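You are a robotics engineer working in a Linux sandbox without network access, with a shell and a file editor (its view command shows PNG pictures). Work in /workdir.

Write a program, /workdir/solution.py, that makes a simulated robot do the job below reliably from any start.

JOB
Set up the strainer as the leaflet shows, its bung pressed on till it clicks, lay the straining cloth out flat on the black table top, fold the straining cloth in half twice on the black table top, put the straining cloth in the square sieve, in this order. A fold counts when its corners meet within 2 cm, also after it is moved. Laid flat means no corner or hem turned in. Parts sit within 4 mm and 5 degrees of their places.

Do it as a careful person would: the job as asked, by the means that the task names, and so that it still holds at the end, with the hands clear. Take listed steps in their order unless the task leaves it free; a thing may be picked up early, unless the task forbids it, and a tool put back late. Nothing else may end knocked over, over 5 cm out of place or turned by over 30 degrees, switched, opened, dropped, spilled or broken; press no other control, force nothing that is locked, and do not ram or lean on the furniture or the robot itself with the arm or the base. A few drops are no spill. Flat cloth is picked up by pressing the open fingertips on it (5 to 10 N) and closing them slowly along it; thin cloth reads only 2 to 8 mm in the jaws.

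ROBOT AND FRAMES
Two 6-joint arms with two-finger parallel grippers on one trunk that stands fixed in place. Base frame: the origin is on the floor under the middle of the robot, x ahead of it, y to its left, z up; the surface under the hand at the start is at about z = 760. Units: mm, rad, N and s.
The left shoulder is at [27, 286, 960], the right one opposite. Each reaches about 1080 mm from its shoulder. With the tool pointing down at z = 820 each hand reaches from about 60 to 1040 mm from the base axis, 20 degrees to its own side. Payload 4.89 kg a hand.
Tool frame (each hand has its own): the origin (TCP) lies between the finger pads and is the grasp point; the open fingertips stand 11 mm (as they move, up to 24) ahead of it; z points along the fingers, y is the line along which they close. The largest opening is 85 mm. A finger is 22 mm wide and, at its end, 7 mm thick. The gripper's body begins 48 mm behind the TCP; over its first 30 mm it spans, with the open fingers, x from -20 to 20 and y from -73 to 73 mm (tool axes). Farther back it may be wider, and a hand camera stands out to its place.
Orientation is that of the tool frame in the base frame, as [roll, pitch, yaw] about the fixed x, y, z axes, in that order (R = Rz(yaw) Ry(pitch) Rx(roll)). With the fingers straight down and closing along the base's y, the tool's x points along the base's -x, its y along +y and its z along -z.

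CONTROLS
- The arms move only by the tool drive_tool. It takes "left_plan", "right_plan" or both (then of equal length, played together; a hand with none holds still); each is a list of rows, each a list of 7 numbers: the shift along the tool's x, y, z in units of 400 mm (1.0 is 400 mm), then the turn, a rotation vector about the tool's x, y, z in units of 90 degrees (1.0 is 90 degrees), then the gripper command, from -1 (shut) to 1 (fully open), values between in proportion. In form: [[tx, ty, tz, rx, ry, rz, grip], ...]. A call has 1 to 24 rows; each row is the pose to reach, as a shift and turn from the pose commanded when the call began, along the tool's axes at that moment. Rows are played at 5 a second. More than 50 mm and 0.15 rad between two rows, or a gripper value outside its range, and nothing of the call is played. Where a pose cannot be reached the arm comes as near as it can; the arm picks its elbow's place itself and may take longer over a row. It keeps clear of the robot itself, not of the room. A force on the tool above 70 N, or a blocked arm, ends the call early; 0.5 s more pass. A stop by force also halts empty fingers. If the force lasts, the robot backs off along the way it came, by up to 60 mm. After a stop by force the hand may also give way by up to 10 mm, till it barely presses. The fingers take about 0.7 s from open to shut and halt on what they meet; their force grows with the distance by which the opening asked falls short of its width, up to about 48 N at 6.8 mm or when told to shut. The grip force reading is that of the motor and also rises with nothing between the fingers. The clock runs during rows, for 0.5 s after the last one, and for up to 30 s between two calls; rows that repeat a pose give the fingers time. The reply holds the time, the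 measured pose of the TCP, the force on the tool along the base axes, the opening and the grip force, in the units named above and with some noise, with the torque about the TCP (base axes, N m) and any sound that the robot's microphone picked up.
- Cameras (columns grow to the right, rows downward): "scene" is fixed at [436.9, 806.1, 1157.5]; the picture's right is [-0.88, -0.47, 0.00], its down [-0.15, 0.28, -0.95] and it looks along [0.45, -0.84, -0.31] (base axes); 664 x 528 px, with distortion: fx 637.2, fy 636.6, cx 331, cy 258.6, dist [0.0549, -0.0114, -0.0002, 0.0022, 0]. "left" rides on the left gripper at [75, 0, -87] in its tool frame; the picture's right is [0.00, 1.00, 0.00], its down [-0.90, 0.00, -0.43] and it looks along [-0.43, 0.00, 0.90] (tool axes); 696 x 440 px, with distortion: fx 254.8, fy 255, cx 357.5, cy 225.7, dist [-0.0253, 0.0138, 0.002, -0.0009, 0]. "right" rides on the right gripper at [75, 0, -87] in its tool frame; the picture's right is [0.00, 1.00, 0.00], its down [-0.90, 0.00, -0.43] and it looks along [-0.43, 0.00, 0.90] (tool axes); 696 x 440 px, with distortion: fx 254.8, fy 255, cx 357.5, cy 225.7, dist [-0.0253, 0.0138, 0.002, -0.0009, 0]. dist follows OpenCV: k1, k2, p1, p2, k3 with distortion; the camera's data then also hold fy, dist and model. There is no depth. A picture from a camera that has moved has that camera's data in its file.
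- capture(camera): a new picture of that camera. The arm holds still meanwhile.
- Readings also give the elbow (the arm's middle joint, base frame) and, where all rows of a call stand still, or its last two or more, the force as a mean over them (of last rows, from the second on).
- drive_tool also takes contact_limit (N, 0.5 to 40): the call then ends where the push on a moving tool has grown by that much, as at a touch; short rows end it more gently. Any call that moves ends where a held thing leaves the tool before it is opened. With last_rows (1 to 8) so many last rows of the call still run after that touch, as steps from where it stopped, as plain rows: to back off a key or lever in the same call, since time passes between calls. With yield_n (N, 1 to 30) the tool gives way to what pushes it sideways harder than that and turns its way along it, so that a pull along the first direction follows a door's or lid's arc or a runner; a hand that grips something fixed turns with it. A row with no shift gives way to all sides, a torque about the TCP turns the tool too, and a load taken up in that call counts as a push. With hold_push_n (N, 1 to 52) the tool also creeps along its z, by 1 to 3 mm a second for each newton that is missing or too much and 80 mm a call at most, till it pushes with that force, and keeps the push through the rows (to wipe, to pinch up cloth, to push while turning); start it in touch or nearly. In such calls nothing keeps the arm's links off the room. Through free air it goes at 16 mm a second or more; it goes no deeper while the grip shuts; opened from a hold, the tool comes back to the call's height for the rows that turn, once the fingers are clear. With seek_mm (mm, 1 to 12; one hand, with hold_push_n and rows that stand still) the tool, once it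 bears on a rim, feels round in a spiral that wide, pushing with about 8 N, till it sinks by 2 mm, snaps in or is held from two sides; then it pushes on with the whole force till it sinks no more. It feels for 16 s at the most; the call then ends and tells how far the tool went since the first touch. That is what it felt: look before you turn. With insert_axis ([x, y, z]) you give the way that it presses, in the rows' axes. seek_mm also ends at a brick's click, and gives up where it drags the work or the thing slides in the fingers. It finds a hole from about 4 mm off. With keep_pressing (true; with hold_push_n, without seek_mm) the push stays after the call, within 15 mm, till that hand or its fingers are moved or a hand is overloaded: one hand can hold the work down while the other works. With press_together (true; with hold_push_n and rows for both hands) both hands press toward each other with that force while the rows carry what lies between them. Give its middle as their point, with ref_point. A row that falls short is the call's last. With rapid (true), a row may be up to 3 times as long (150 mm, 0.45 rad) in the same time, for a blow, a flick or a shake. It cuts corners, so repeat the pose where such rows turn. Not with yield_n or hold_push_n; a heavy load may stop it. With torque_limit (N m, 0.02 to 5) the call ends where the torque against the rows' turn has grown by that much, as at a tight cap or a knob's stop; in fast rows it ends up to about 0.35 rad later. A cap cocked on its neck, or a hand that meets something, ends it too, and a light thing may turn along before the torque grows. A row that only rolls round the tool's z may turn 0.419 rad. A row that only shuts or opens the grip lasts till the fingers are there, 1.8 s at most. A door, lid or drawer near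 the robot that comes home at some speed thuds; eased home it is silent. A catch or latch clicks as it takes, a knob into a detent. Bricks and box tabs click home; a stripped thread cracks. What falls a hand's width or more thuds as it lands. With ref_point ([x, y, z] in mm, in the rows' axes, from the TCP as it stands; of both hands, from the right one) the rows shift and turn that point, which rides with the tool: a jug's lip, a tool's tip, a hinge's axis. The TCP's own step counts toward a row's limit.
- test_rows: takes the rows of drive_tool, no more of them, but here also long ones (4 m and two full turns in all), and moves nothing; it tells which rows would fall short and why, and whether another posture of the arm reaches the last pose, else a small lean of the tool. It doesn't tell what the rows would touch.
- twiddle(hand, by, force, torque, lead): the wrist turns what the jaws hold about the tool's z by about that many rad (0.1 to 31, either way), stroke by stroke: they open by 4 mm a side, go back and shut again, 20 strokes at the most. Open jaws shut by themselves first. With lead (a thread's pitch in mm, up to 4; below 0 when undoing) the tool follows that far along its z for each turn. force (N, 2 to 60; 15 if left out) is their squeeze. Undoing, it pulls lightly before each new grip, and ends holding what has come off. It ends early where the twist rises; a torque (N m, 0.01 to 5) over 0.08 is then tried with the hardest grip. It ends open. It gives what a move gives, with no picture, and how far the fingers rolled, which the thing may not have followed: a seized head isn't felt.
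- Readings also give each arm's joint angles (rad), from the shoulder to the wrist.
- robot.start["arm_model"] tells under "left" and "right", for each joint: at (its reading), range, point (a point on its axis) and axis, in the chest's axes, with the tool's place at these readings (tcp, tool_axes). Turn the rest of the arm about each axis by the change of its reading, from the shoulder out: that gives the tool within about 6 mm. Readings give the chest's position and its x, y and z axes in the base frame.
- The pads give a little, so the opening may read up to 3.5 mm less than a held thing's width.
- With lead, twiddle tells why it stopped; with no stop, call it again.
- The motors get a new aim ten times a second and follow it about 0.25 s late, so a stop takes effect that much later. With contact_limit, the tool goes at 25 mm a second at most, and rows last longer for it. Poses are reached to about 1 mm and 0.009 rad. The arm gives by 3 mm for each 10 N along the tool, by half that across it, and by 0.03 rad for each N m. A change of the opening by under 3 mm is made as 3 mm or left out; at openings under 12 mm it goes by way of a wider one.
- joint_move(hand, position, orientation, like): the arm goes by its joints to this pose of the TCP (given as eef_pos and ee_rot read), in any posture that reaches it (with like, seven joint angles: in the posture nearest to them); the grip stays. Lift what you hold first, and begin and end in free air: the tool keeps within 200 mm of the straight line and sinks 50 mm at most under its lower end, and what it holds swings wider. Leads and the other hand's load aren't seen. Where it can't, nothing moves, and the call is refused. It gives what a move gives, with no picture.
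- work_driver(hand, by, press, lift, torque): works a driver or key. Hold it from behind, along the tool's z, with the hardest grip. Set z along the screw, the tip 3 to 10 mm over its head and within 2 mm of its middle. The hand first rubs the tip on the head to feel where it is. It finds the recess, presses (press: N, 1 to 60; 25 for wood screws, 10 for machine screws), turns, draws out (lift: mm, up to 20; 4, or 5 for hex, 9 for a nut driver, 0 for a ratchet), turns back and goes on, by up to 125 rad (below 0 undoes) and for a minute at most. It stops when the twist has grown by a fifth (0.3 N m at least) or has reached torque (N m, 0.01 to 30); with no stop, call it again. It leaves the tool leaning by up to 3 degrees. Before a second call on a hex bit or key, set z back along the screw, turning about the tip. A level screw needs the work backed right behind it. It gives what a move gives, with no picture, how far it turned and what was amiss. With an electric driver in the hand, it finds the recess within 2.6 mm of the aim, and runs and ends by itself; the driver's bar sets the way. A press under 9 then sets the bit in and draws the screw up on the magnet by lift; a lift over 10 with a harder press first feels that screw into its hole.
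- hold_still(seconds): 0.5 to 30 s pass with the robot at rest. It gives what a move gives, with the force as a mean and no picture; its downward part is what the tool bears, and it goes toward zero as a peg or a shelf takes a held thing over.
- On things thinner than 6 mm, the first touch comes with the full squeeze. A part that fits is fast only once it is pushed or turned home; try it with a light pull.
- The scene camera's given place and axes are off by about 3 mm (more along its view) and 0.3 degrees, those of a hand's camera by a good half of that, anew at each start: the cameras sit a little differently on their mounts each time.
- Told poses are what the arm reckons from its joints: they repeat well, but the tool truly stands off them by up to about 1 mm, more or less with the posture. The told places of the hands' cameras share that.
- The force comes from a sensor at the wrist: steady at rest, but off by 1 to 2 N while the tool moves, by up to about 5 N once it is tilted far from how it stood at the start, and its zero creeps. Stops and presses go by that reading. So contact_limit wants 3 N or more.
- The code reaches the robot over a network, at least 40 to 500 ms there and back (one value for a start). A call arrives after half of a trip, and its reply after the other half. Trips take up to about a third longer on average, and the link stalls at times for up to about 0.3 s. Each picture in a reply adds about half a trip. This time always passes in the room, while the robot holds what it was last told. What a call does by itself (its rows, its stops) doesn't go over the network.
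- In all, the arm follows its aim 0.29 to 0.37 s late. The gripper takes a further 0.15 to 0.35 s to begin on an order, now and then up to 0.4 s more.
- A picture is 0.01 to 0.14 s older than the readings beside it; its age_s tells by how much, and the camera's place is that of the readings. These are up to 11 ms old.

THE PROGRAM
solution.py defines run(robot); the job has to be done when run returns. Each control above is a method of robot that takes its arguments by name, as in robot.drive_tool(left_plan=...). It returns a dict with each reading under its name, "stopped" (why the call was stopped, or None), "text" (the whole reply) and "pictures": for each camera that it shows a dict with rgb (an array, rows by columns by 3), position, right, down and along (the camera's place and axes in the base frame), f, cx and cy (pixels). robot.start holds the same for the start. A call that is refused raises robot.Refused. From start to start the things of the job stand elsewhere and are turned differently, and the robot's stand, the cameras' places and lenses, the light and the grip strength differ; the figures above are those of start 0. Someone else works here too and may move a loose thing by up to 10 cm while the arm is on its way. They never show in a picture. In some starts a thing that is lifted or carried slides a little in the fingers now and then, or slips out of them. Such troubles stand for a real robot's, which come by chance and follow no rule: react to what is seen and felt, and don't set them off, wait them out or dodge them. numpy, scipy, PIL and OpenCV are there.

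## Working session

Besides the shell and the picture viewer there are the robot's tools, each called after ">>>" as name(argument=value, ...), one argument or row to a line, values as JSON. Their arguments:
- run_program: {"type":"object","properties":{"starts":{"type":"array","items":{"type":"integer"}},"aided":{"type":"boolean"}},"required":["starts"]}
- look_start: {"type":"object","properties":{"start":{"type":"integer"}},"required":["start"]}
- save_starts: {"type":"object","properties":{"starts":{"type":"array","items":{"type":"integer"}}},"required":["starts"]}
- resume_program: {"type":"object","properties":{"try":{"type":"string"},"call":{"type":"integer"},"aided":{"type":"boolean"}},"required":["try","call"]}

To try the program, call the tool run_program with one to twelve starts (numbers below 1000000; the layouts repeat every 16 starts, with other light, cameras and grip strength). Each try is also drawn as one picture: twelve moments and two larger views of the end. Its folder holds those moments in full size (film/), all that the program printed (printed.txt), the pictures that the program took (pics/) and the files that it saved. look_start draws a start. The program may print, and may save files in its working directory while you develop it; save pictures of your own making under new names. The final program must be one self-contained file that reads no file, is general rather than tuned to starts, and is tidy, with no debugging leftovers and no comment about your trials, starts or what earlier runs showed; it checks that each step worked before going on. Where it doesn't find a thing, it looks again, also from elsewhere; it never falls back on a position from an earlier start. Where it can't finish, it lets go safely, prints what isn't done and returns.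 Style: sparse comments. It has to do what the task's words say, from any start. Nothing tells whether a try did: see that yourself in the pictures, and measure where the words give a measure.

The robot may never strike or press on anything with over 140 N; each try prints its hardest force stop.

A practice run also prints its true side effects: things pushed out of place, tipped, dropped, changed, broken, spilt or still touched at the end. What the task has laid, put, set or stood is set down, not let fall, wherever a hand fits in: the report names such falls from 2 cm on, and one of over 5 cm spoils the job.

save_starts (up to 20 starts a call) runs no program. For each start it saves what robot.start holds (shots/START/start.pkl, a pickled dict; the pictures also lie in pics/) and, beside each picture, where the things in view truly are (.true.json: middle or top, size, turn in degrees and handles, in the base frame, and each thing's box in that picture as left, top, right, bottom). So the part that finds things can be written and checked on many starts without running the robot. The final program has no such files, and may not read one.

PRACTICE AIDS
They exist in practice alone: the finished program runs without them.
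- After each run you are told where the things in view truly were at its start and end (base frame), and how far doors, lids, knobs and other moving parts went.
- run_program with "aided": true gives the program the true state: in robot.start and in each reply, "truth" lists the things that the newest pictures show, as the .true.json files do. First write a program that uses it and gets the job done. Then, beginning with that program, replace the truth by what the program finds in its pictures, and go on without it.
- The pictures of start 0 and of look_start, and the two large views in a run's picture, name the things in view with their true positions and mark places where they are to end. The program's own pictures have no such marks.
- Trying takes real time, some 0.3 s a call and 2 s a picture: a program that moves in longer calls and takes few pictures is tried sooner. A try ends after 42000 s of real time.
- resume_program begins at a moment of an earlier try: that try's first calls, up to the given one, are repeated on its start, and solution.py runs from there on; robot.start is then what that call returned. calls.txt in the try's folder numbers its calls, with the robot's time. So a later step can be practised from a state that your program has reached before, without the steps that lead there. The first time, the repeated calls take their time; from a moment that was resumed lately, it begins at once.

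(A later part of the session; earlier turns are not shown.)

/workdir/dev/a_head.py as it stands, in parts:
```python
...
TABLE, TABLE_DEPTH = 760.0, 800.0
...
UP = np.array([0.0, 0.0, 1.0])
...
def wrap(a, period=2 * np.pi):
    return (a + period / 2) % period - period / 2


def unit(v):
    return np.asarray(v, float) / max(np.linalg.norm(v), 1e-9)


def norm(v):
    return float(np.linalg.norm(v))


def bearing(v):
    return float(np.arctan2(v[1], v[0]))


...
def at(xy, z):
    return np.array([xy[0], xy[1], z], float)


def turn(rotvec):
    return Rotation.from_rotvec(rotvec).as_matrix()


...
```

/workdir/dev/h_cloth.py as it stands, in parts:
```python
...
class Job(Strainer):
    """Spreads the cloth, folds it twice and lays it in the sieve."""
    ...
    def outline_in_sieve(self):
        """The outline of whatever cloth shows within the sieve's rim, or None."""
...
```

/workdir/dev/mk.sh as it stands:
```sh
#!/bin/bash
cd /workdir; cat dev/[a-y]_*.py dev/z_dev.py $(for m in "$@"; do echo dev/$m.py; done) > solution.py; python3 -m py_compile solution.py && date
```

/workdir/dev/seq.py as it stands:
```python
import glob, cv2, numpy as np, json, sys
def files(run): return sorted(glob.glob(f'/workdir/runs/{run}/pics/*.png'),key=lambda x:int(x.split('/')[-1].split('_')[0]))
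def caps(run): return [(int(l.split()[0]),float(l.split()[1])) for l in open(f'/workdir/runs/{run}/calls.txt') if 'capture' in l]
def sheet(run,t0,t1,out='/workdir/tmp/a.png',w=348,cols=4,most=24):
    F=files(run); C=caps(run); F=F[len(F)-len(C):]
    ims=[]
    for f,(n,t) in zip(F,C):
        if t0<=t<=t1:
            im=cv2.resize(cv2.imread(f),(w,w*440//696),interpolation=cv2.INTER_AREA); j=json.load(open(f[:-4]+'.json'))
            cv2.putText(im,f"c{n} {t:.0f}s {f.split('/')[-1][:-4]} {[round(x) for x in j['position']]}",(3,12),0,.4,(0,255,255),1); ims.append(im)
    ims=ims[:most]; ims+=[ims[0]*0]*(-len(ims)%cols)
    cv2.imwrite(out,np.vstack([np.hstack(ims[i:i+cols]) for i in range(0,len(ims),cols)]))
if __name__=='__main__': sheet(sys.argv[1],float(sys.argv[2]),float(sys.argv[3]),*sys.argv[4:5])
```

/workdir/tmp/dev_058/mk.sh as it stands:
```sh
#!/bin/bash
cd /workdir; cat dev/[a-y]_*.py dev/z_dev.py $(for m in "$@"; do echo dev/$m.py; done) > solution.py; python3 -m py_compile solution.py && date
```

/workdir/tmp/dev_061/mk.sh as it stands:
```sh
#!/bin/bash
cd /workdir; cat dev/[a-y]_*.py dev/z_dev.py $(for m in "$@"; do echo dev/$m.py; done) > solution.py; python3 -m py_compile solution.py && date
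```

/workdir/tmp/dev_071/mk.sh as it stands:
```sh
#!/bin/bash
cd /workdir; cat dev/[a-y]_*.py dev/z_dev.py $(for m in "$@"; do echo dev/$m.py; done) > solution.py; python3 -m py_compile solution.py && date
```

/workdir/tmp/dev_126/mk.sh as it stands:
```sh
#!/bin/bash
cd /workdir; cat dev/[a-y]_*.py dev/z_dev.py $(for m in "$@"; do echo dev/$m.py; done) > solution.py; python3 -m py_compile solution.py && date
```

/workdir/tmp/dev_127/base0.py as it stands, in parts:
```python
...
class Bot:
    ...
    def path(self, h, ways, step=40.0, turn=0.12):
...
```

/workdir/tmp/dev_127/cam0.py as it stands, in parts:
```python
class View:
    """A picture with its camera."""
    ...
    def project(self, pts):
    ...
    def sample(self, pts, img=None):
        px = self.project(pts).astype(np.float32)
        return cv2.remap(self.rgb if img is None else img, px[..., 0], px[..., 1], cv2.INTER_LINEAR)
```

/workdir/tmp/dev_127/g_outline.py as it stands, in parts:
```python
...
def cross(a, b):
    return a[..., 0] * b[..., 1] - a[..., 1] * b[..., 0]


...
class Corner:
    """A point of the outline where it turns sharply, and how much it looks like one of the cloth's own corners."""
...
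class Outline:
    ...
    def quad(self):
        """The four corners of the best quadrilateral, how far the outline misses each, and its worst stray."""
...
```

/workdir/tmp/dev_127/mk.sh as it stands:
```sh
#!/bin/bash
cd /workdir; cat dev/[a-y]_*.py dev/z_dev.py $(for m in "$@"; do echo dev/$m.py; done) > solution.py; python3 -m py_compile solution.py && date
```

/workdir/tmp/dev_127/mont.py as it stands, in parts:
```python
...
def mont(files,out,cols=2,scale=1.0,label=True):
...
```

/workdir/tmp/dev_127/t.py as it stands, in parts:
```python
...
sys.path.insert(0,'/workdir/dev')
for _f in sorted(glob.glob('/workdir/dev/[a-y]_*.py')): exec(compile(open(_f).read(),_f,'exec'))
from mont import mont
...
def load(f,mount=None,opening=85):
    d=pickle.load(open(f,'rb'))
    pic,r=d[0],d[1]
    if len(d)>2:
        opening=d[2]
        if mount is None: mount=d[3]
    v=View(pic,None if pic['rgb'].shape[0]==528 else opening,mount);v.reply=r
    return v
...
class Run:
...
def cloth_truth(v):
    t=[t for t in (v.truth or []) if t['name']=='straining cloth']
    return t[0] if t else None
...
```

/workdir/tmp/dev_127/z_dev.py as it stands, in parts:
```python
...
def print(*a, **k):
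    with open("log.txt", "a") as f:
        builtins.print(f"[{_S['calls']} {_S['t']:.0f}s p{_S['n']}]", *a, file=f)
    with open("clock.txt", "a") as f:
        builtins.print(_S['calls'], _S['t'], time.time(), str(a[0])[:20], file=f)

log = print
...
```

```bash
cd /workdir; dev/py <<'E'
import sys; sys.path.insert(0,'.')
from seq import *
rows=[]
for s in (1009,1011,1014,1018,1013,1016):
    F=files(f'129_start{s}'); F=F[-4:] if s!=1018 else F[-3:]+F[-1:]
    row=[]
    for k in (0,2,3):
        im=cv2.imread(F[k]); g=im.min(2); m=(g>0.75*np.percentile(g[:290,200:520],98)).astype(np.uint8); m[290:]=0; m[:,:180]=0; m[:,540:]=0
        m=cv2.morphologyEx(m,cv2.MORPH_OPEN,np.ones((15,15)))
        n,l,st,c=cv2.connectedComponentsWithStats(m); i=1+np.argmax(st[1:,4]); size={0:140,2:330,3:210}[k]
        o=cv2.resize(cv2.getRectSubPix(im,(size,size),tuple(map(float,c[i]))),(230,230),interpolation=cv2.INTER_CUBIC)
        o=(255*(o/255.)**2.2).astype(np.uint8) if k!=2 else o
        cv2.putText(o,str(s),(3,14),0,.5,(0,255,255),1); row.append(o)
    rows.append(np.vstack(row))
cv2.imwrite('/workdir/tmp/a.png',np.hstack(rows))
E
cat dev/g_outline.py
```

```text
# ---------------------------------------------------------------- the cloth in pictures

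def fit_line(points):
    """A point on the line through points, and its direction from the first to the last."""
    middle = points.mean(0)
    d = np.linalg.svd(points - middle, full_matrices=False)[2][0]
    return middle, d * np.sign(d @ (points[-1] - points[0]))


def cross(a, b):
    return a[..., 0] * b[..., 1] - a[..., 1] * b[..., 0]


def crossing(a, b):
    return a[0] + a[1] * cross(b[0] - a[0], b[1]) / (cross(a[1], b[1]) or 1e-9)


class Corner:
    """A point of the outline where it turns sharply, and how much it looks like one of the cloth's own corners."""

    def __init__(self, outline, index):
        self.index = index
        runs = [outline.stretch(index, index + s * 160) for s in (1, -1)]
        lines = [fit_line(run[3:20]) for run in runs]
        self.tip, self.blunt = outline.points[index], norm(crossing(*lines) - outline.points[index])
        if self.blunt < 12:
            self.tip = (self.tip + crossing(*lines)) / 2
        self.angle = np.degrees(np.arccos(np.clip(lines[0][1] @ lines[1][1], -1, 1)))
        self.hems = [at(d, 0) for _, d in lines]
        self.inward = unit(sum(self.hems))
        self.straight = []
        for run, (middle, d) in zip(runs, lines):
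            off = np.abs(cross(run - middle, d)) - 0.08 * np.linalg.norm(run - self.tip, axis=1)
            self.straight.append(outline.SPACING * (3 + np.argmax(np.r_[off[3:] > 1.5, True])))
        inside = self.tip + np.array([a * lines[0][1] + b * lines[1][1]
                                      for a in range(6, 50, 3) for b in range(6, 56 - a, 3)])
        inside = np.c_[inside, np.full(len(inside), TABLE + 2)]
        levels = [np.log(v.sample(v.grey, inside) + 10) for v in outline.views if v.sees(inside).all()]
        self.rough = np.mean([level.std() for level in levels]) if levels else 0.1
        self.quality = np.exp(-0.5 * ((self.angle - 90) / 16) ** 2 - max(self.blunt - 3, 0) / 8 - self.rough / 0.15)
        self.quality *= np.clip(min(self.straight) / 70, 0.4, 1)


class Outline:
    """The cloth's outline on a level, as evenly spaced points, anticlockwise."""

    SPACING = 2.0

    def __init__(self, views, grid, z, blob, unknown):
        self.views, self.grid, self.z = views, grid, z
        contour = max(cv2.findContours(blob.astype(np.uint8), cv2.RETR_EXTERNAL, cv2.CHAIN_APPROX_NONE)[0], key=len)
        points = ndimage.gaussian_filter1d(grid.place(contour[:, 0, ::-1]), 1.0, axis=0, mode="wrap")
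        self.area = cross(points, np.roll(points, -1, 0)).sum() / 2
        points, self.area = points[::int(np.sign(self.area))], abs(self.area)
        way = np.r_[0, np.cumsum(np.linalg.norm(np.diff(points, axis=0), axis=1))]
        self.points = np.stack([np.interp(np.arange(0, way[-1], self.SPACING), way, c) for c in points.T], 1)
        self.cut = grid.value(morph(unknown, cv2.MORPH_DILATE, 3), self.points, True)
        self.middle = (self.points.min(0) + self.points.max(0)) / 2

    @classmethod
    def find(cls, views, zones, masks, near, z=TABLE + 2):
        grid = Grid(near[:2] - 450, near[:2] + 450, 1.25)
        plane = grid.plane(z)
        seen = np.array([v.sample((zone & (v.clear > 0)).astype(np.uint8) * 255, plane) > 250 for v, zone in zip(views, zones)])
        hit = np.array([v.sample(mask.astype(np.uint8) * 255, plane) > 127 for v, mask in zip(views, masks)])
        found = blobs(morph((hit | ~seen).all(0) & seen.any(0), cv2.MORPH_OPEN, 1), 4000 / grid.step ** 2)
        return cls(views, grid, z, found[0], ~seen.any(0)) if found else None

    def stretch(self, first, last):
        return self.points[np.arange(first, last, 1 if last > first else -1) % len(self.points)]

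    def corners(self):
        ahead, behind = (np.roll(self.points, s * 12, 0) - self.points for s in (-1, 1))
        inner = np.arctan2(cross(ahead, behind), (ahead * behind).sum(1)) % (2 * np.pi)
        sharpest = (inner == ndimage.minimum_filter1d(inner, 21, mode="wrap")) & (inner < np.radians(145))
        return [Corner(self, i) for i in np.flatnonzero(sharpest & ~ndimage.maximum_filter1d(self.cut, 15, mode="wrap"))]

    def hem(self, corner, sense):
        """The outline from a corner on, for as long as it runs without a kink."""
        run = self.stretch(corner.index, corner.index + sense * 165)
        heading = np.unwrap(np.arctan2(*(run[8:] - run[:-8]).T[::-1]))
        kink = np.abs(heading[8:] - heading[:-8]) > 0.5
        kink |= np.abs(heading[8:] - heading[4]) > 0.8
        kink[:6] = False
        return run[:10 + np.argmax(np.r_[kink, True])]

    def to_bulge(self, corner, rng):
        """The outline from a corner to a place that stands well out to one side of it."""
        offsets = self.points - corner.tip
        score = np.abs(cross(offsets, unit(offsets.mean(0)))) + 25 * np.sign(cross(offsets, offsets.mean(0))) * rng.normal()
        score -= np.maximum(np.abs(np.linalg.norm(offsets, axis=1) - rng.uniform(170, 250)) - 30, 0)
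        count = int(wrap(np.argmax(score) - corner.index, len(self.points)))
        return self.stretch(corner.index, corner.index + np.sign(count) * max(abs(count) + 13, 40))

    def steps(self, a, b):
        return int(wrap(b.index - a.index, len(self.points)))

    def between(self, a, b):
        """The outline's length between two corners, the shorter way round, and how far it strays from straight."""
        run = self.stretch(a.index, a.index + self.steps(a, b))
        return len(run) * self.SPACING, np.abs(cross(run - a.tip, unit(b.tip - a.tip))).max()

    def quad(self):
        """The four corners of the best quadrilateral, how far the outline misses each, and its worst stray."""
        box = cv2.boxPoints(cv2.minAreaRect(self.points.astype(np.float32)))
        box = box[np.argsort([bearing(c - box.mean(0)) for c in box])]
        ends = [int(np.argmax(self.points @ (unit(c - box[k - 1]) + unit(c - box[(k + 1) % 4])))) for k, c in enumerate(box)]
        sides = [self.stretch(a, a + max((b - a) % len(self.points), 12)) for a, b in zip(ends, np.roll(ends, -1))]
        lines = [[fit_line(part) for part in (side[4:][:len(side) // 3 + 2], side[:-4][-len(side) // 3 - 2:])] for side in sides]
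        corners = np.array([crossing(lines[k - 1][1], lines[k][0]) for k in range(4)])
        blunt = np.array([np.linalg.norm(self.points - c, axis=1).min() for c in corners])
        stray = max(np.abs(cross(side - corners[k], unit(corners[(k + 1) % 4] - corners[k]))).max() for k, side in enumerate(sides))
        return corners, blunt, stray

    def shadows(self, polygon):
        """The area of narrow shadows within a polygon, such as a flap casts."""
        inside, areas = morph(self.grid.polygon(polygon), cv2.MORPH_ERODE, 10) > 0, []
        for view in self.views:
            grey = cv2.GaussianBlur(view.sample(view.grey.astype(np.float32), self.grid.plane(self.z)), (0, 0), 1.0)
            areas.append((inside & (grey < 0.85 * cv2.morphologyEx(grey, cv2.MORPH_CLOSE, disc(8)))).sum() * self.grid.step ** 2)
        return min(areas)


def side_lengths(corners):
    return np.linalg.norm(np.roll(corners, -1, 0) - corners, axis=1)
```

View /workdir/tmp/a.png

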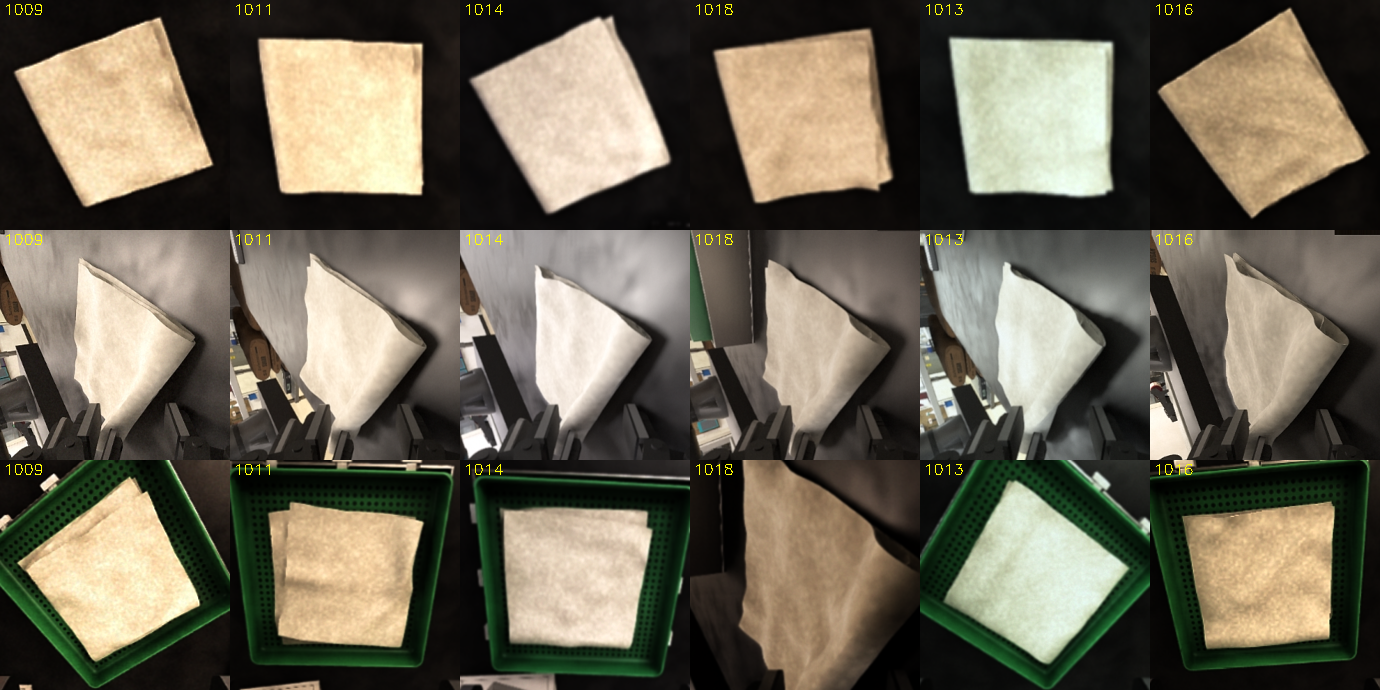

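```bash
cd /workdir; cat dev/m8.py | head -50; cat > tmp/sv.py <<'E'
from t import *
import sys, json; sys.path.insert(0,'.')
from seq import files
T={1008:([819,322,91],[[746,248,818],[751,247,815],[757,249,815],[756,249,814]]),1009:([667,468,-51],[[566,483,814],[578,496,819],[568,478,818],[567,477,817]]),1011:([807,311,170],[[734,249,815],[724,272,815],[731,249,821],[731,247,816]]),1013:([740,355,-43],[[646,344,815],[644,341,814],[644,347,813],[645,348,816]]),1014:([734,388,-95],[[664,461,815],[678,468,815],[660,461,819],[659,460,819]]),1015:([602,342,-81],[[526,404,814],[524,398,814],[527,399,814],[527,391,813]]),1016:([559,419,94],[[488,493,818],[486,492,813],[483,490,814],[486,488,815]]),1017:([709,381,-94],[[648,459,823],[649,464,814],[661,469,814],[662,457,823]]),1019:([615,437,-71],[[533,474,814],[537,476,814],[529,467,819],[531,468,830]])}
cases=[]
for s,(sv,K) in T.items():
    f=files(f'129_start{s}')[-1]; j=json.load(open(f[:-4]+'.json')); j['rgb']=cv2.imread(f)[...,::-1].copy()
    cases.append((str(s),View(j,85.0,np.zeros(6)),np.r_[sv[:2],845,np.radians(sv[2]),0,0],np.array(K,float)))
for d in sorted(glob.glob('/workdir/runs/12[67]_start*')):
    r=Run(d)
    for k,m in enumerate(r.meta):
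        if m.get('tag') in('sieve','close'):
            v=r[k+1];t=cloth_truth(v)
            sv=[x for x in v.truth if x['name']=='square sieve']
            if t is None or not sv or t['centre'][2]<800: continue
            sv=sv[0]; c=sv.get('centre',sv.get('middle',sv.get('top')))
            yaw=[x for kk,x in sv.items() if 'turn' in kk or 'yaw' in kk][0]
            cases.append((d.split('start')[-1]+m['tag'][0],v,np.r_[c[:2],845,np.radians(yaw),0,0],np.array(t['own_corners'])))
def gap(K): return max(norm(p-q) for p in K for q in K)
E
dev/py <<'E'
exec(open('/workdir/tmp/sv.py').read())
ims=[]
for n,v,sv,K in cases:
    if gap(K)>45: continue
    c=K.mean(0); R=turn(UP*(sv[3]+np.pi/2*np.floor(wrap(bearing(c-sv[:3])-sv[3])/(np.pi/2))))
    g=np.mgrid[-60:30:0.45,-60:30:0.45].transpose(1,2,0); P=at(c,818)+np.dstack([g,g[...,0]*0])@R.T
    im=v.sample(v.grey.astype(np.float32),P); hi=np.percentile(im,97); im=np.clip((im/hi-0.55)/0.5,0,1)*255
    im=cv2.cvtColor(im.astype(np.uint8),cv2.COLOR_GRAY2BGR)
    cv2.putText(im,f"{n} {gap(K):.0f}",(100,192),0,.5,(0,255,255),1); ims.append(im)
mont(ims,'/workdir/tmp/a.png',7,1); print(len(cases))
E
```

```text
CLOTH_ROUNDS = 16

_is_folded = Job.is_folded
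def _is_folded2(job, outline):
    ok = _is_folded(job, outline)
    arms = job.arms
    if arms.robot.truth and outline.area < 0.33 * CLOTH_SIDE ** 2:
        _S["cloth"] = False
        K = peek(job)
        if K is not None:
            log("JUDGED", ok, "gap", int(max(norm(p - q) for p in K for q in K)), "sieve" if job.near_sieve else "table")
            p, R = arms.pos("left"), arms.rot("left")
            with suppress(Mishap):
                _S["tag"] = "close"
                arms.inspect("left", K.mean(0), heading_of(R), 210 if job.near_sieve else 180, 25)
                arms.travel("left", p, R, 85.0)
        _S["cloth"] = True
    return ok
Job.is_folded = _is_folded2
32
```

View /workdir/tmp/a.png

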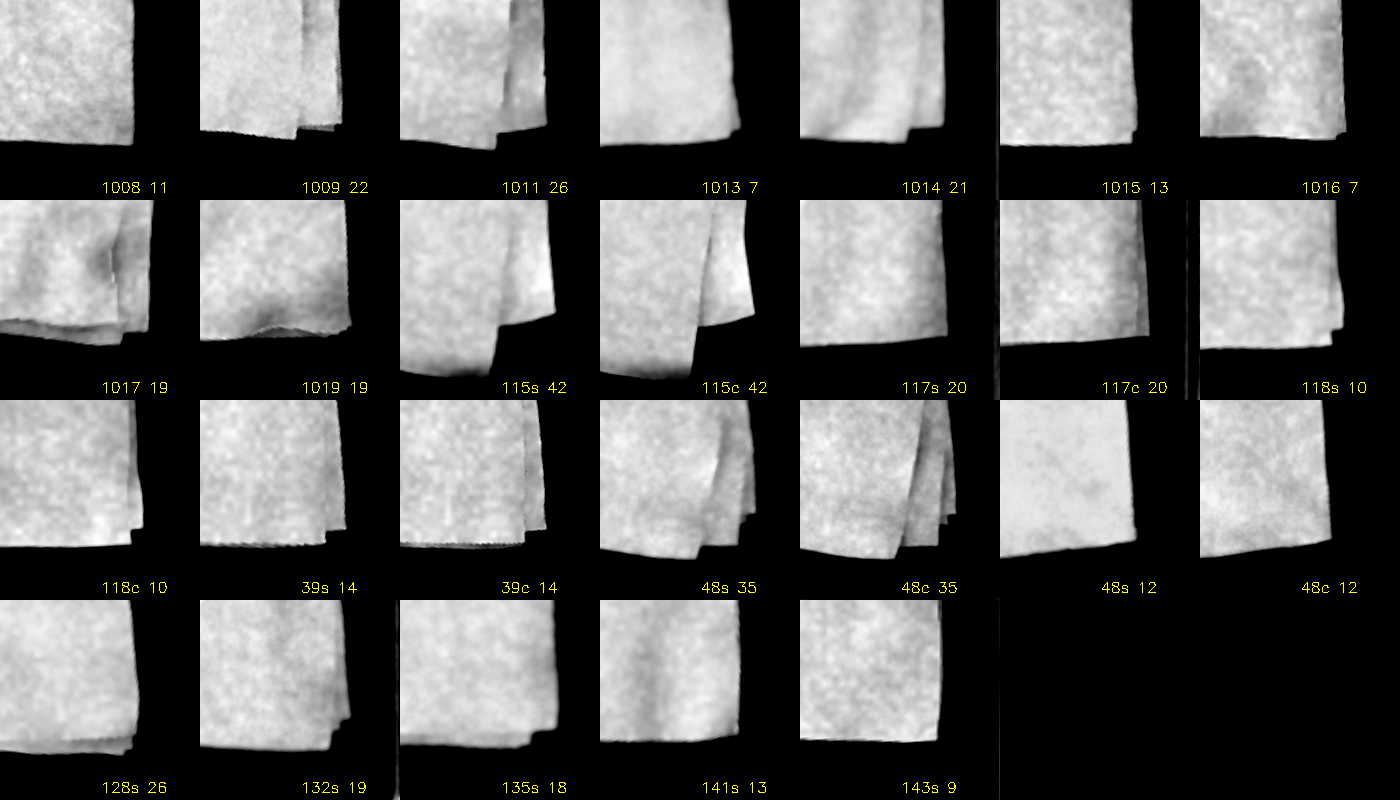

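```bash
cd /workdir; cat > tmp/ed.py <<'E'
import glob
def anywhere(a,b):
    n=0
    for p in glob.glob('/workdir/dev/[a-y]_*.py'):
        s=open(p).read()
        if a in s: n+=s.count(a); open(p,'w').write(s.replace(a,b))
    assert n==1,(n,a)
E
python3 - <<'E'
exec(open('/workdir/tmp/ed.py').read())
anywhere('''    def corners(self):
        ahead, behind = (np.roll(self.points, s * 12, 0) - self.points for s in (-1, 1))
        inner = np.arctan2(cross(ahead, behind), (ahead * behind).sum(1)) % (2 * np.pi)
        sharpest = (inner == ndimage.minimum_filter1d(inner, 21, mode="wrap")) & (inner < np.radians(145))
        return [Corner(self, i) for i in np.flatnonzero(sharpest & ~ndimage.maximum_filter1d(self.cut, 15, mode="wrap"))]
''','''    def sharpest(self, steps, degrees):
        """Where the outline, taken so many steps each way, bends most, with an inner angle under so many degrees."""
        ahead, behind = (np.roll(self.points, s * steps, 0) - self.points for s in (-1, 1))
        inner = np.arctan2(cross(ahead, behind), (ahead * behind).sum(1)) % (2 * np.pi)
        return (inner == ndimage.minimum_filter1d(inner, max(2 * steps - 3, 5), mode="wrap")) & (inner < np.radians(degrees))

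    def corners(self):
        return [Corner(self, i) for i in np.flatnonzero(self.sharpest(12, 145) & ~ndimage.maximum_filter1d(self.cut, 15, mode="wrap"))]

    def scatter(self, corner):
        """How far apart the layers' tips lie that show at a corner."""
        tips = self.points[self.sharpest(3, 148) & (np.linalg.norm(self.points - corner, axis=1) < 36)]
        return max((norm(a - b) for a in tips for b in tips), default=0.0)
''')
E
dev/mk.sh m8; dev/py <<'E' 2>&1 | grep -v "box"
exec(open('/workdir/tmp/sv.py').read())
ims=[]
for n,v,sv,K in cases:
    if gap(K)>45: continue
    job=Job.__new__(Job); job.sieve=sv; job.arms=type('A',(),dict(inspect=lambda s,*a:v,base={'left':np.zeros(3)}))()
    o=job.outline_in_sieve(); q=o.quad()[0]; c=min(q,key=lambda p:norm(p-K.mean(0)[:2]))
    out=[]
    for st in (2,3):
        a,b=(np.roll(o.points,s*st,0)-o.points for s in (-1,1)); inner=np.degrees(np.arctan2(cross(a,b),(a*b).sum(1))%(2*np.pi))
        m=o.sharpest(st,168)&(np.linalg.norm(o.points-c,axis=1)<40)
        out.append([(int(inner[i]),int(norm(o.points[i]-c))) for i in np.flatnonzero(m)])
    print(n,round(gap(K)),round(o.scatter(c),1),[round(o.scatter(p)) for p in q],out[1])
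E
```

```text
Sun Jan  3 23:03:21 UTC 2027
1008 11 0.0 [0, 0, 0, 0] [(167, 15), (115, 2)]
1009 22 0.0 [0, 0, 0, 0] [(154, 11), (148, 24), (134, 6)]
1011 26 28.0 [28, 15, 0, 0] [(131, 26), (129, 7), (158, 36)]
1013 7 0.0 [0, 0, 0, 0] [(131, 5), (166, 12)]
1014 21 21.2 [0, 0, 0, 21] [(134, 22), (130, 6)]
1015 13 0.0 [0, 0, 0, 0] [(165, 16), (133, 5)]
1016 7 0.0 [0, 0, 33, 0] [(129, 4)]
1017 19 0.0 [0, 0, 0, 0] [(151, 14), (120, 8)]
1019 19 0.0 [0, 0, 0, 0] [(167, 11), (126, 3)]
115s 42 0.0 [0, 23, 0, 21] [(129, 5)]
115c 42 0.0 [0, 16, 23, 23] [(132, 2)]
117s 20 0.0 [0, 0, 0, 14] [(114, 2)]
117c 20 0.0 [0, 0, 0, 20] [(111, 1)]
118s 10 13.7 [0, 0, 0, 14] [(163, 35), (127, 7), (143, 12)]
118c 10 11.1 [0, 0, 8, 11] [(162, 15), (127, 7), (137, 10)]
39s 14 13.0 [0, 0, 0, 13] [(136, 12), (120, 9)]
39c 14 14.6 [14, 0, 0, 15] [(104, 7), (167, 27), (138, 13)]
48s 35 35.3 [35, 0, 0, 0] [(129, 25), (124, 9), (140, 20)]
48c 35 37.0 [37, 0, 0, 0] [(135, 28), (119, 8), (141, 19)]
48s 12 0.0 [0, 0, 0, 0] [(115, 1)]
48c 12 0.0 [0, 0, 0, 0] [(128, 2), (164, 15)]
128s 26 0.0 [0, 0, 0, 0] [(129, 6), (157, 12)]
132s 19 0.0 [8, 0, 0, 0] [(127, 8), (153, 17), (165, 27)]
135s 18 17.4 [17, 0, 0, 0] [(144, 16), (137, 10)]
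141s 13 0.0 [0, 0, 0, 0] [(127, 4)]
143s 9 0.0 [0, 0, 0, 0] [(131, 3), (167, 28)]
```

```bash
cd /workdir; sed -i 's/self.sharpest(3, 148)/self.sharpest(3, 156)/' dev/g_outline.py; dev/mk.sh m8; dev/py <<'E' 2>&1 | grep -v "box"
exec(open('/workdir/tmp/sv.py').read())
for n,v,sv,K in cases:
    if gap(K)>45: continue
    job=Job.__new__(Job); job.sieve=sv; job.arms=type('A',(),dict(inspect=lambda s,*a:v,base={'left':np.zeros(3)}))()
    o=job.outline_in_sieve(); q=o.quad()[0]; k=min(range(4),key=lambda i:norm(q[i]-K.mean(0)[:2])); c=q[k]
    res=[]
    for a,b in ((k-1,(k+1)%4),((k+1)%4,k-1)):
        inn,al=unit(q[a]-c),unit(q[b]-c); best=(0,0,0)
        d=np.arange(6,50,0.5); s=np.arange(8,70,1.0)
        for sl in np.arange(-0.25,0.25,0.02):
            P=c+(d[:,None]+sl*s)[...,None]*inn+s[None,:,None]*al
            g=np.log(v.sample(v.grey.astype(np.float32),np.dstack([P,np.full(P.shape[:2],o.z)]))+5)
            e=np.abs(np.median(ndimage.gaussian_filter1d(g,2,axis=0,order=1)-ndimage.gaussian_filter1d(g,6,axis=0,order=1),axis=1))*2*1000
            e[d<17]=0; e[d+sl*70<8]=0
            best=max(best,(round(float(e.max()),1),float(d[e.argmax()]),round(float(sl),2)))
        res.append(best)
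    print(n,round(gap(K)),round(o.scatter(c),1),res)
E
```

```text
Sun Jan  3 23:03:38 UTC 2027
1008 11 0.0 [(5.3, 48.0, 0.01), (6.1, 25.0, -0.05)]
1009 22 27.2 [(18.1, 17.5, 0.01), (3.8, 48.0, -0.25)]
1011 26 28.0 [(40.2, 22.0, -0.11), (4.2, 48.0, 0.09)]
1013 7 0.0 [(3.8, 48.0, -0.03), (2.2, 48.5, -0.07)]
1014 21 21.2 [(7.3, 17.5, -0.13), (2.8, 26.0, 0.09)]
1015 13 0.0 [(3.7, 47.5, -0.25), (5.7, 22.0, -0.11)]
1016 7 0.0 [(3.9, 27.5, 0.19), (5.0, 45.5, -0.25)]
1017 19 15.4 [(11.4, 20.0, -0.15), (6.7, 19.0, -0.15)]
1019 19 0.0 [(3.7, 36.5, -0.01), (5.4, 35.5, -0.03)]
115s 42 0.0 [(7.1, 19.0, -0.11), (3.4, 33.5, -0.25)]
115c 42 0.0 [(14.3, 23.5, -0.21), (3.5, 30.0, -0.07)]
117s 20 0.0 [(4.2, 48.0, 0.05), (3.5, 29.5, 0.17)]
117c 20 0.0 [(5.5, 48.0, 0.03), (4.4, 48.0, -0.03)]
118s 10 13.7 [(4.2, 47.5, 0.13), (4.8, 29.0, 0.11)]
118c 10 11.1 [(4.5, 48.0, 0.13), (5.3, 30.5, 0.07)]
39s 14 13.0 [(5.8, 46.0, -0.25), (4.5, 22.0, 0.03)]
39c 14 14.6 [(6.0, 45.5, -0.25), (5.1, 21.0, 0.05)]
48s 35 35.3 [(19.9, 21.5, -0.15), (4.0, 41.5, -0.19)]
48c 35 37.0 [(46.5, 24.5, -0.21), (5.7, 21.0, 0.01)]
48s 12 0.0 [(2.5, 41.0, -0.13), (2.4, 32.5, 0.11)]
48c 12 0.0 [(4.4, 22.5, -0.01), (3.5, 45.0, -0.23)]
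128s 26 0.0 [(3.9, 37.0, -0.15), (3.7, 21.5, -0.19)]
132s 19 17.8 [(4.9, 25.5, 0.03), (5.0, 31.5, 0.05)]
135s 18 17.4 [(3.9, 36.5, 0.19), (3.3, 24.0, 0.15)]
141s 13 0.0 [(4.7, 41.0, -0.21), (3.5, 30.5, 0.15)]
143s 9 0.0 [(5.0, 48.5, 0.05), (5.8, 31.0, 0.07)]
```

```bash
cd /workdir; dev/py <<'E'
from t import *
import sys,json; sys.path.insert(0,'.')
from seq import files,caps
ims=[]
for s in (1018,1019,1017):
    run=f'129_start{s}';F=files(run);C=caps(run);F=F[len(F)-len(C):]
    J=[json.load(open(f[:-4]+'.json')) for f in F]
    ks=[k for k in range(1,len(F)-1) if abs(J[k]['position'][2]-1180)<4 and abs(J[k-1]['position'][2]-1180)<4 and C[k][0]-C[k-1][0]==2]
    for k in ks[-4:]:
        ok=J[k+1]['position'][2]<900
        print(s,C[k],J[k]['position'],ok,J[k+1]['position'])
        for kk in (k-1,k,k+1):
            j=dict(J[kk]); im=cv2.imread(F[kk]); j['rgb']=im[...,::-1].copy(); v=View(j,85.0,np.zeros(6))
            if kk==k+1 and ok: o=cv2.resize(im[80:380,200:500],(230,230))
            else:
                c=v.project(at(np.array(J[k]['position'])+[75,-130,0],TABLE)); o=cv2.resize(cv2.getRectSubPix(im,(130,130),tuple(map(float,c))),(230,230),interpolation=cv2.INTER_CUBIC)
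            cv2.putText(o,f"{s} c{C[kk][0]} {ok}",(3,222),0,.5,(0,255,255),1); ims.append(o)
mont(ims,'/workdir/tmp/a.png',6,1)
E
```

```text
1018 (846, 2000.8) [413.8, -4.5, 1180.5] False [391.1, 104.9, 1199.5]
1018 (938, 2214.5) [412.0, -5.9, 1181.2] False [392.5, 105.0, 1200.5]
1018 (996, 2367.2) [412.7, -5.0, 1179.8] False [391.2, 105.4, 1200.8]
1018 (1072, 2566.6) [412.2, -4.5, 1180.7] True [463.6, -218.3, 861.2]
1019 (262, 584.8) [407.4, 36.4, 1179.6] False [382.5, 144.6, 1198.5]
1019 (369, 832.2) [407.3, 36.0, 1179.8] False [386.2, 150.7, 1200.9]
1019 (466, 1062.1) [407.4, 37.7, 1181.2] False [383.6, 153.1, 1199.5]
1019 (574, 1308.2) [408.5, 37.0, 1181.2] True [492.8, -169.0, 867.4]
1017 (551, 1349.6) [400.8, 44.2, 1180.6] True [449.6, -173.4, 859.7]
```

View /workdir/tmp/a.png

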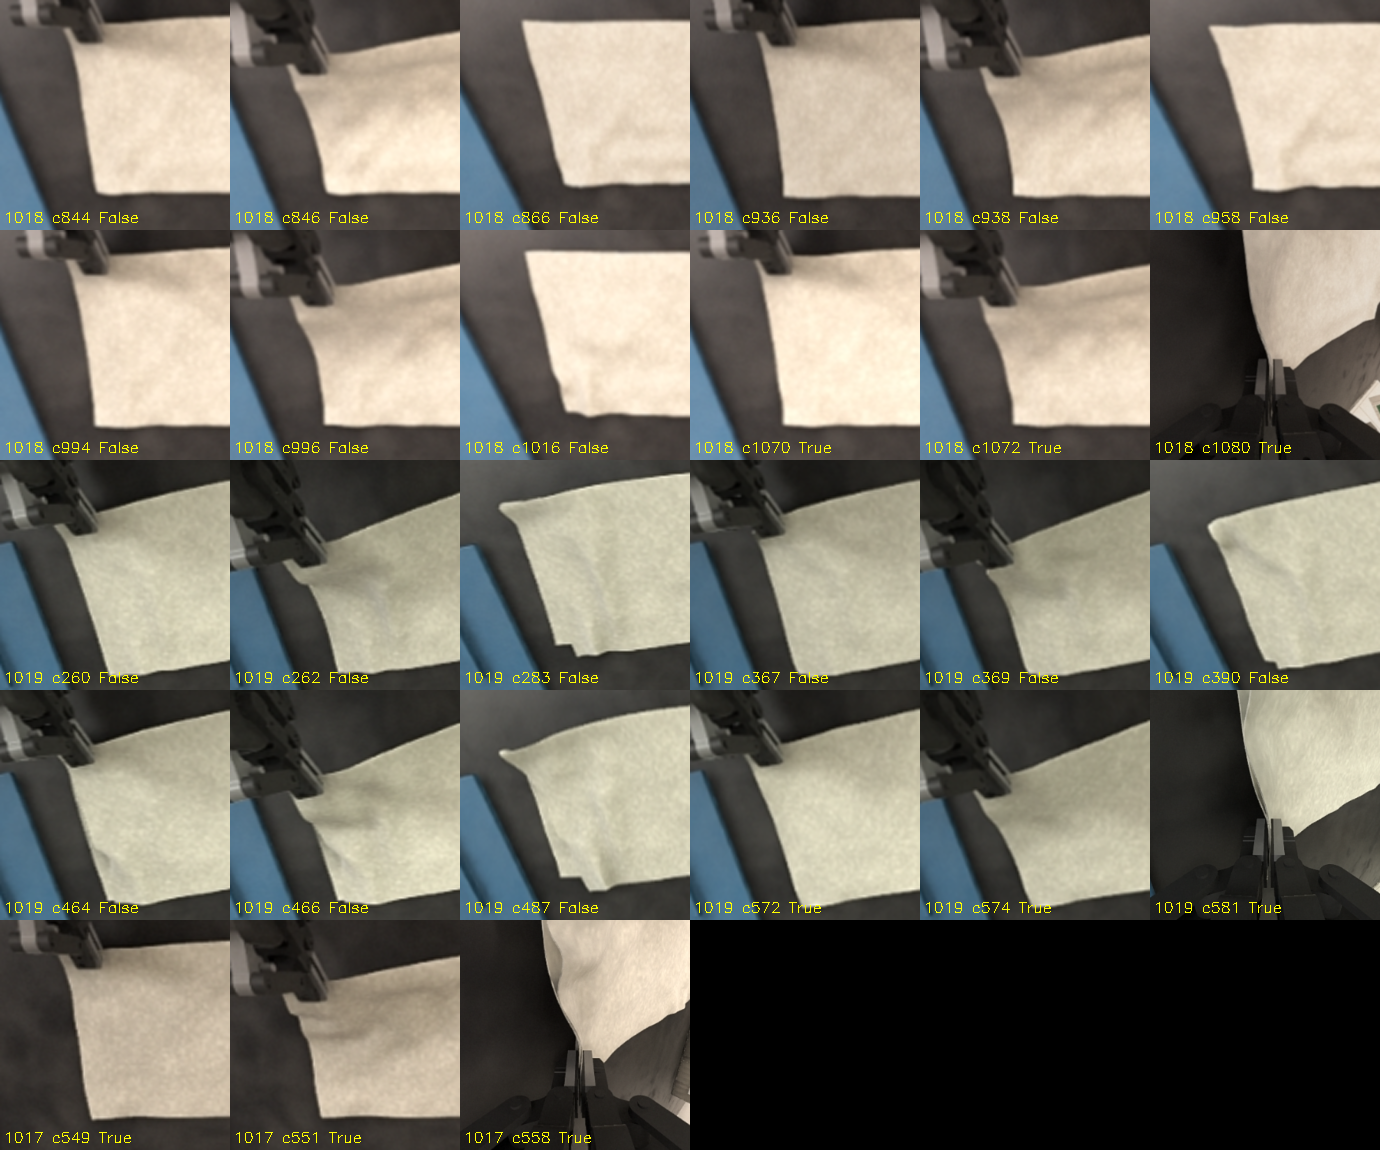

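```bash
cd /workdir; ls; wc -l dev/*.py solution.py
```

```text
__pycache__
dev
pics
runs
shots
solution.py
start0
tmp
   103 dev/a_head.py
   196 dev/b_view.py
    81 dev/base0.py
   292 dev/c_parts.py
    36 dev/cam0.py
    32 dev/chain.py
    36 dev/cm2.py
   119 dev/d_table.py
   260 dev/e_arms.py
   154 dev/exp1.py
   744 dev/f_strainer.py
     5 dev/final.py
    21 dev/free.py
   135 dev/g_outline.py
   858 dev/h_cloth.py
    28 dev/hang.py
     4 dev/m1.py
    16 dev/m10.py
    39 dev/m11.py
    16 dev/m12.py
    36 dev/m13.py
     8 dev/m14.py
    29 dev/m15.py
    24 dev/m16.py
    27 dev/m17.py
    14 dev/m18.py
    34 dev/m19.py
    13 dev/m2.py
    11 dev/m20.py
    12 dev/m21.py
    65 dev/m22.py
    24 dev/m3.py
    45 dev/m4.py
    39 dev/m5.py
    18 dev/m6.py
    22 dev/m7.py
    20 dev/m8.py
     8 dev/m9.py
    15 dev/mont.py
    53 dev/old_exp0.py
    13 dev/seq.py
    26 dev/st.py
    12 dev/stdata.py
    37 dev/syn.py
   170 dev/t.py
    22 dev/tr.py
     3 dev/v1.py
     1 dev/v2.py
     1 dev/v3.py
    62 dev/x.py
    15 dev/y_run.py
   101 dev/z_dev.py
  2843 solution.py
  6998 total
```

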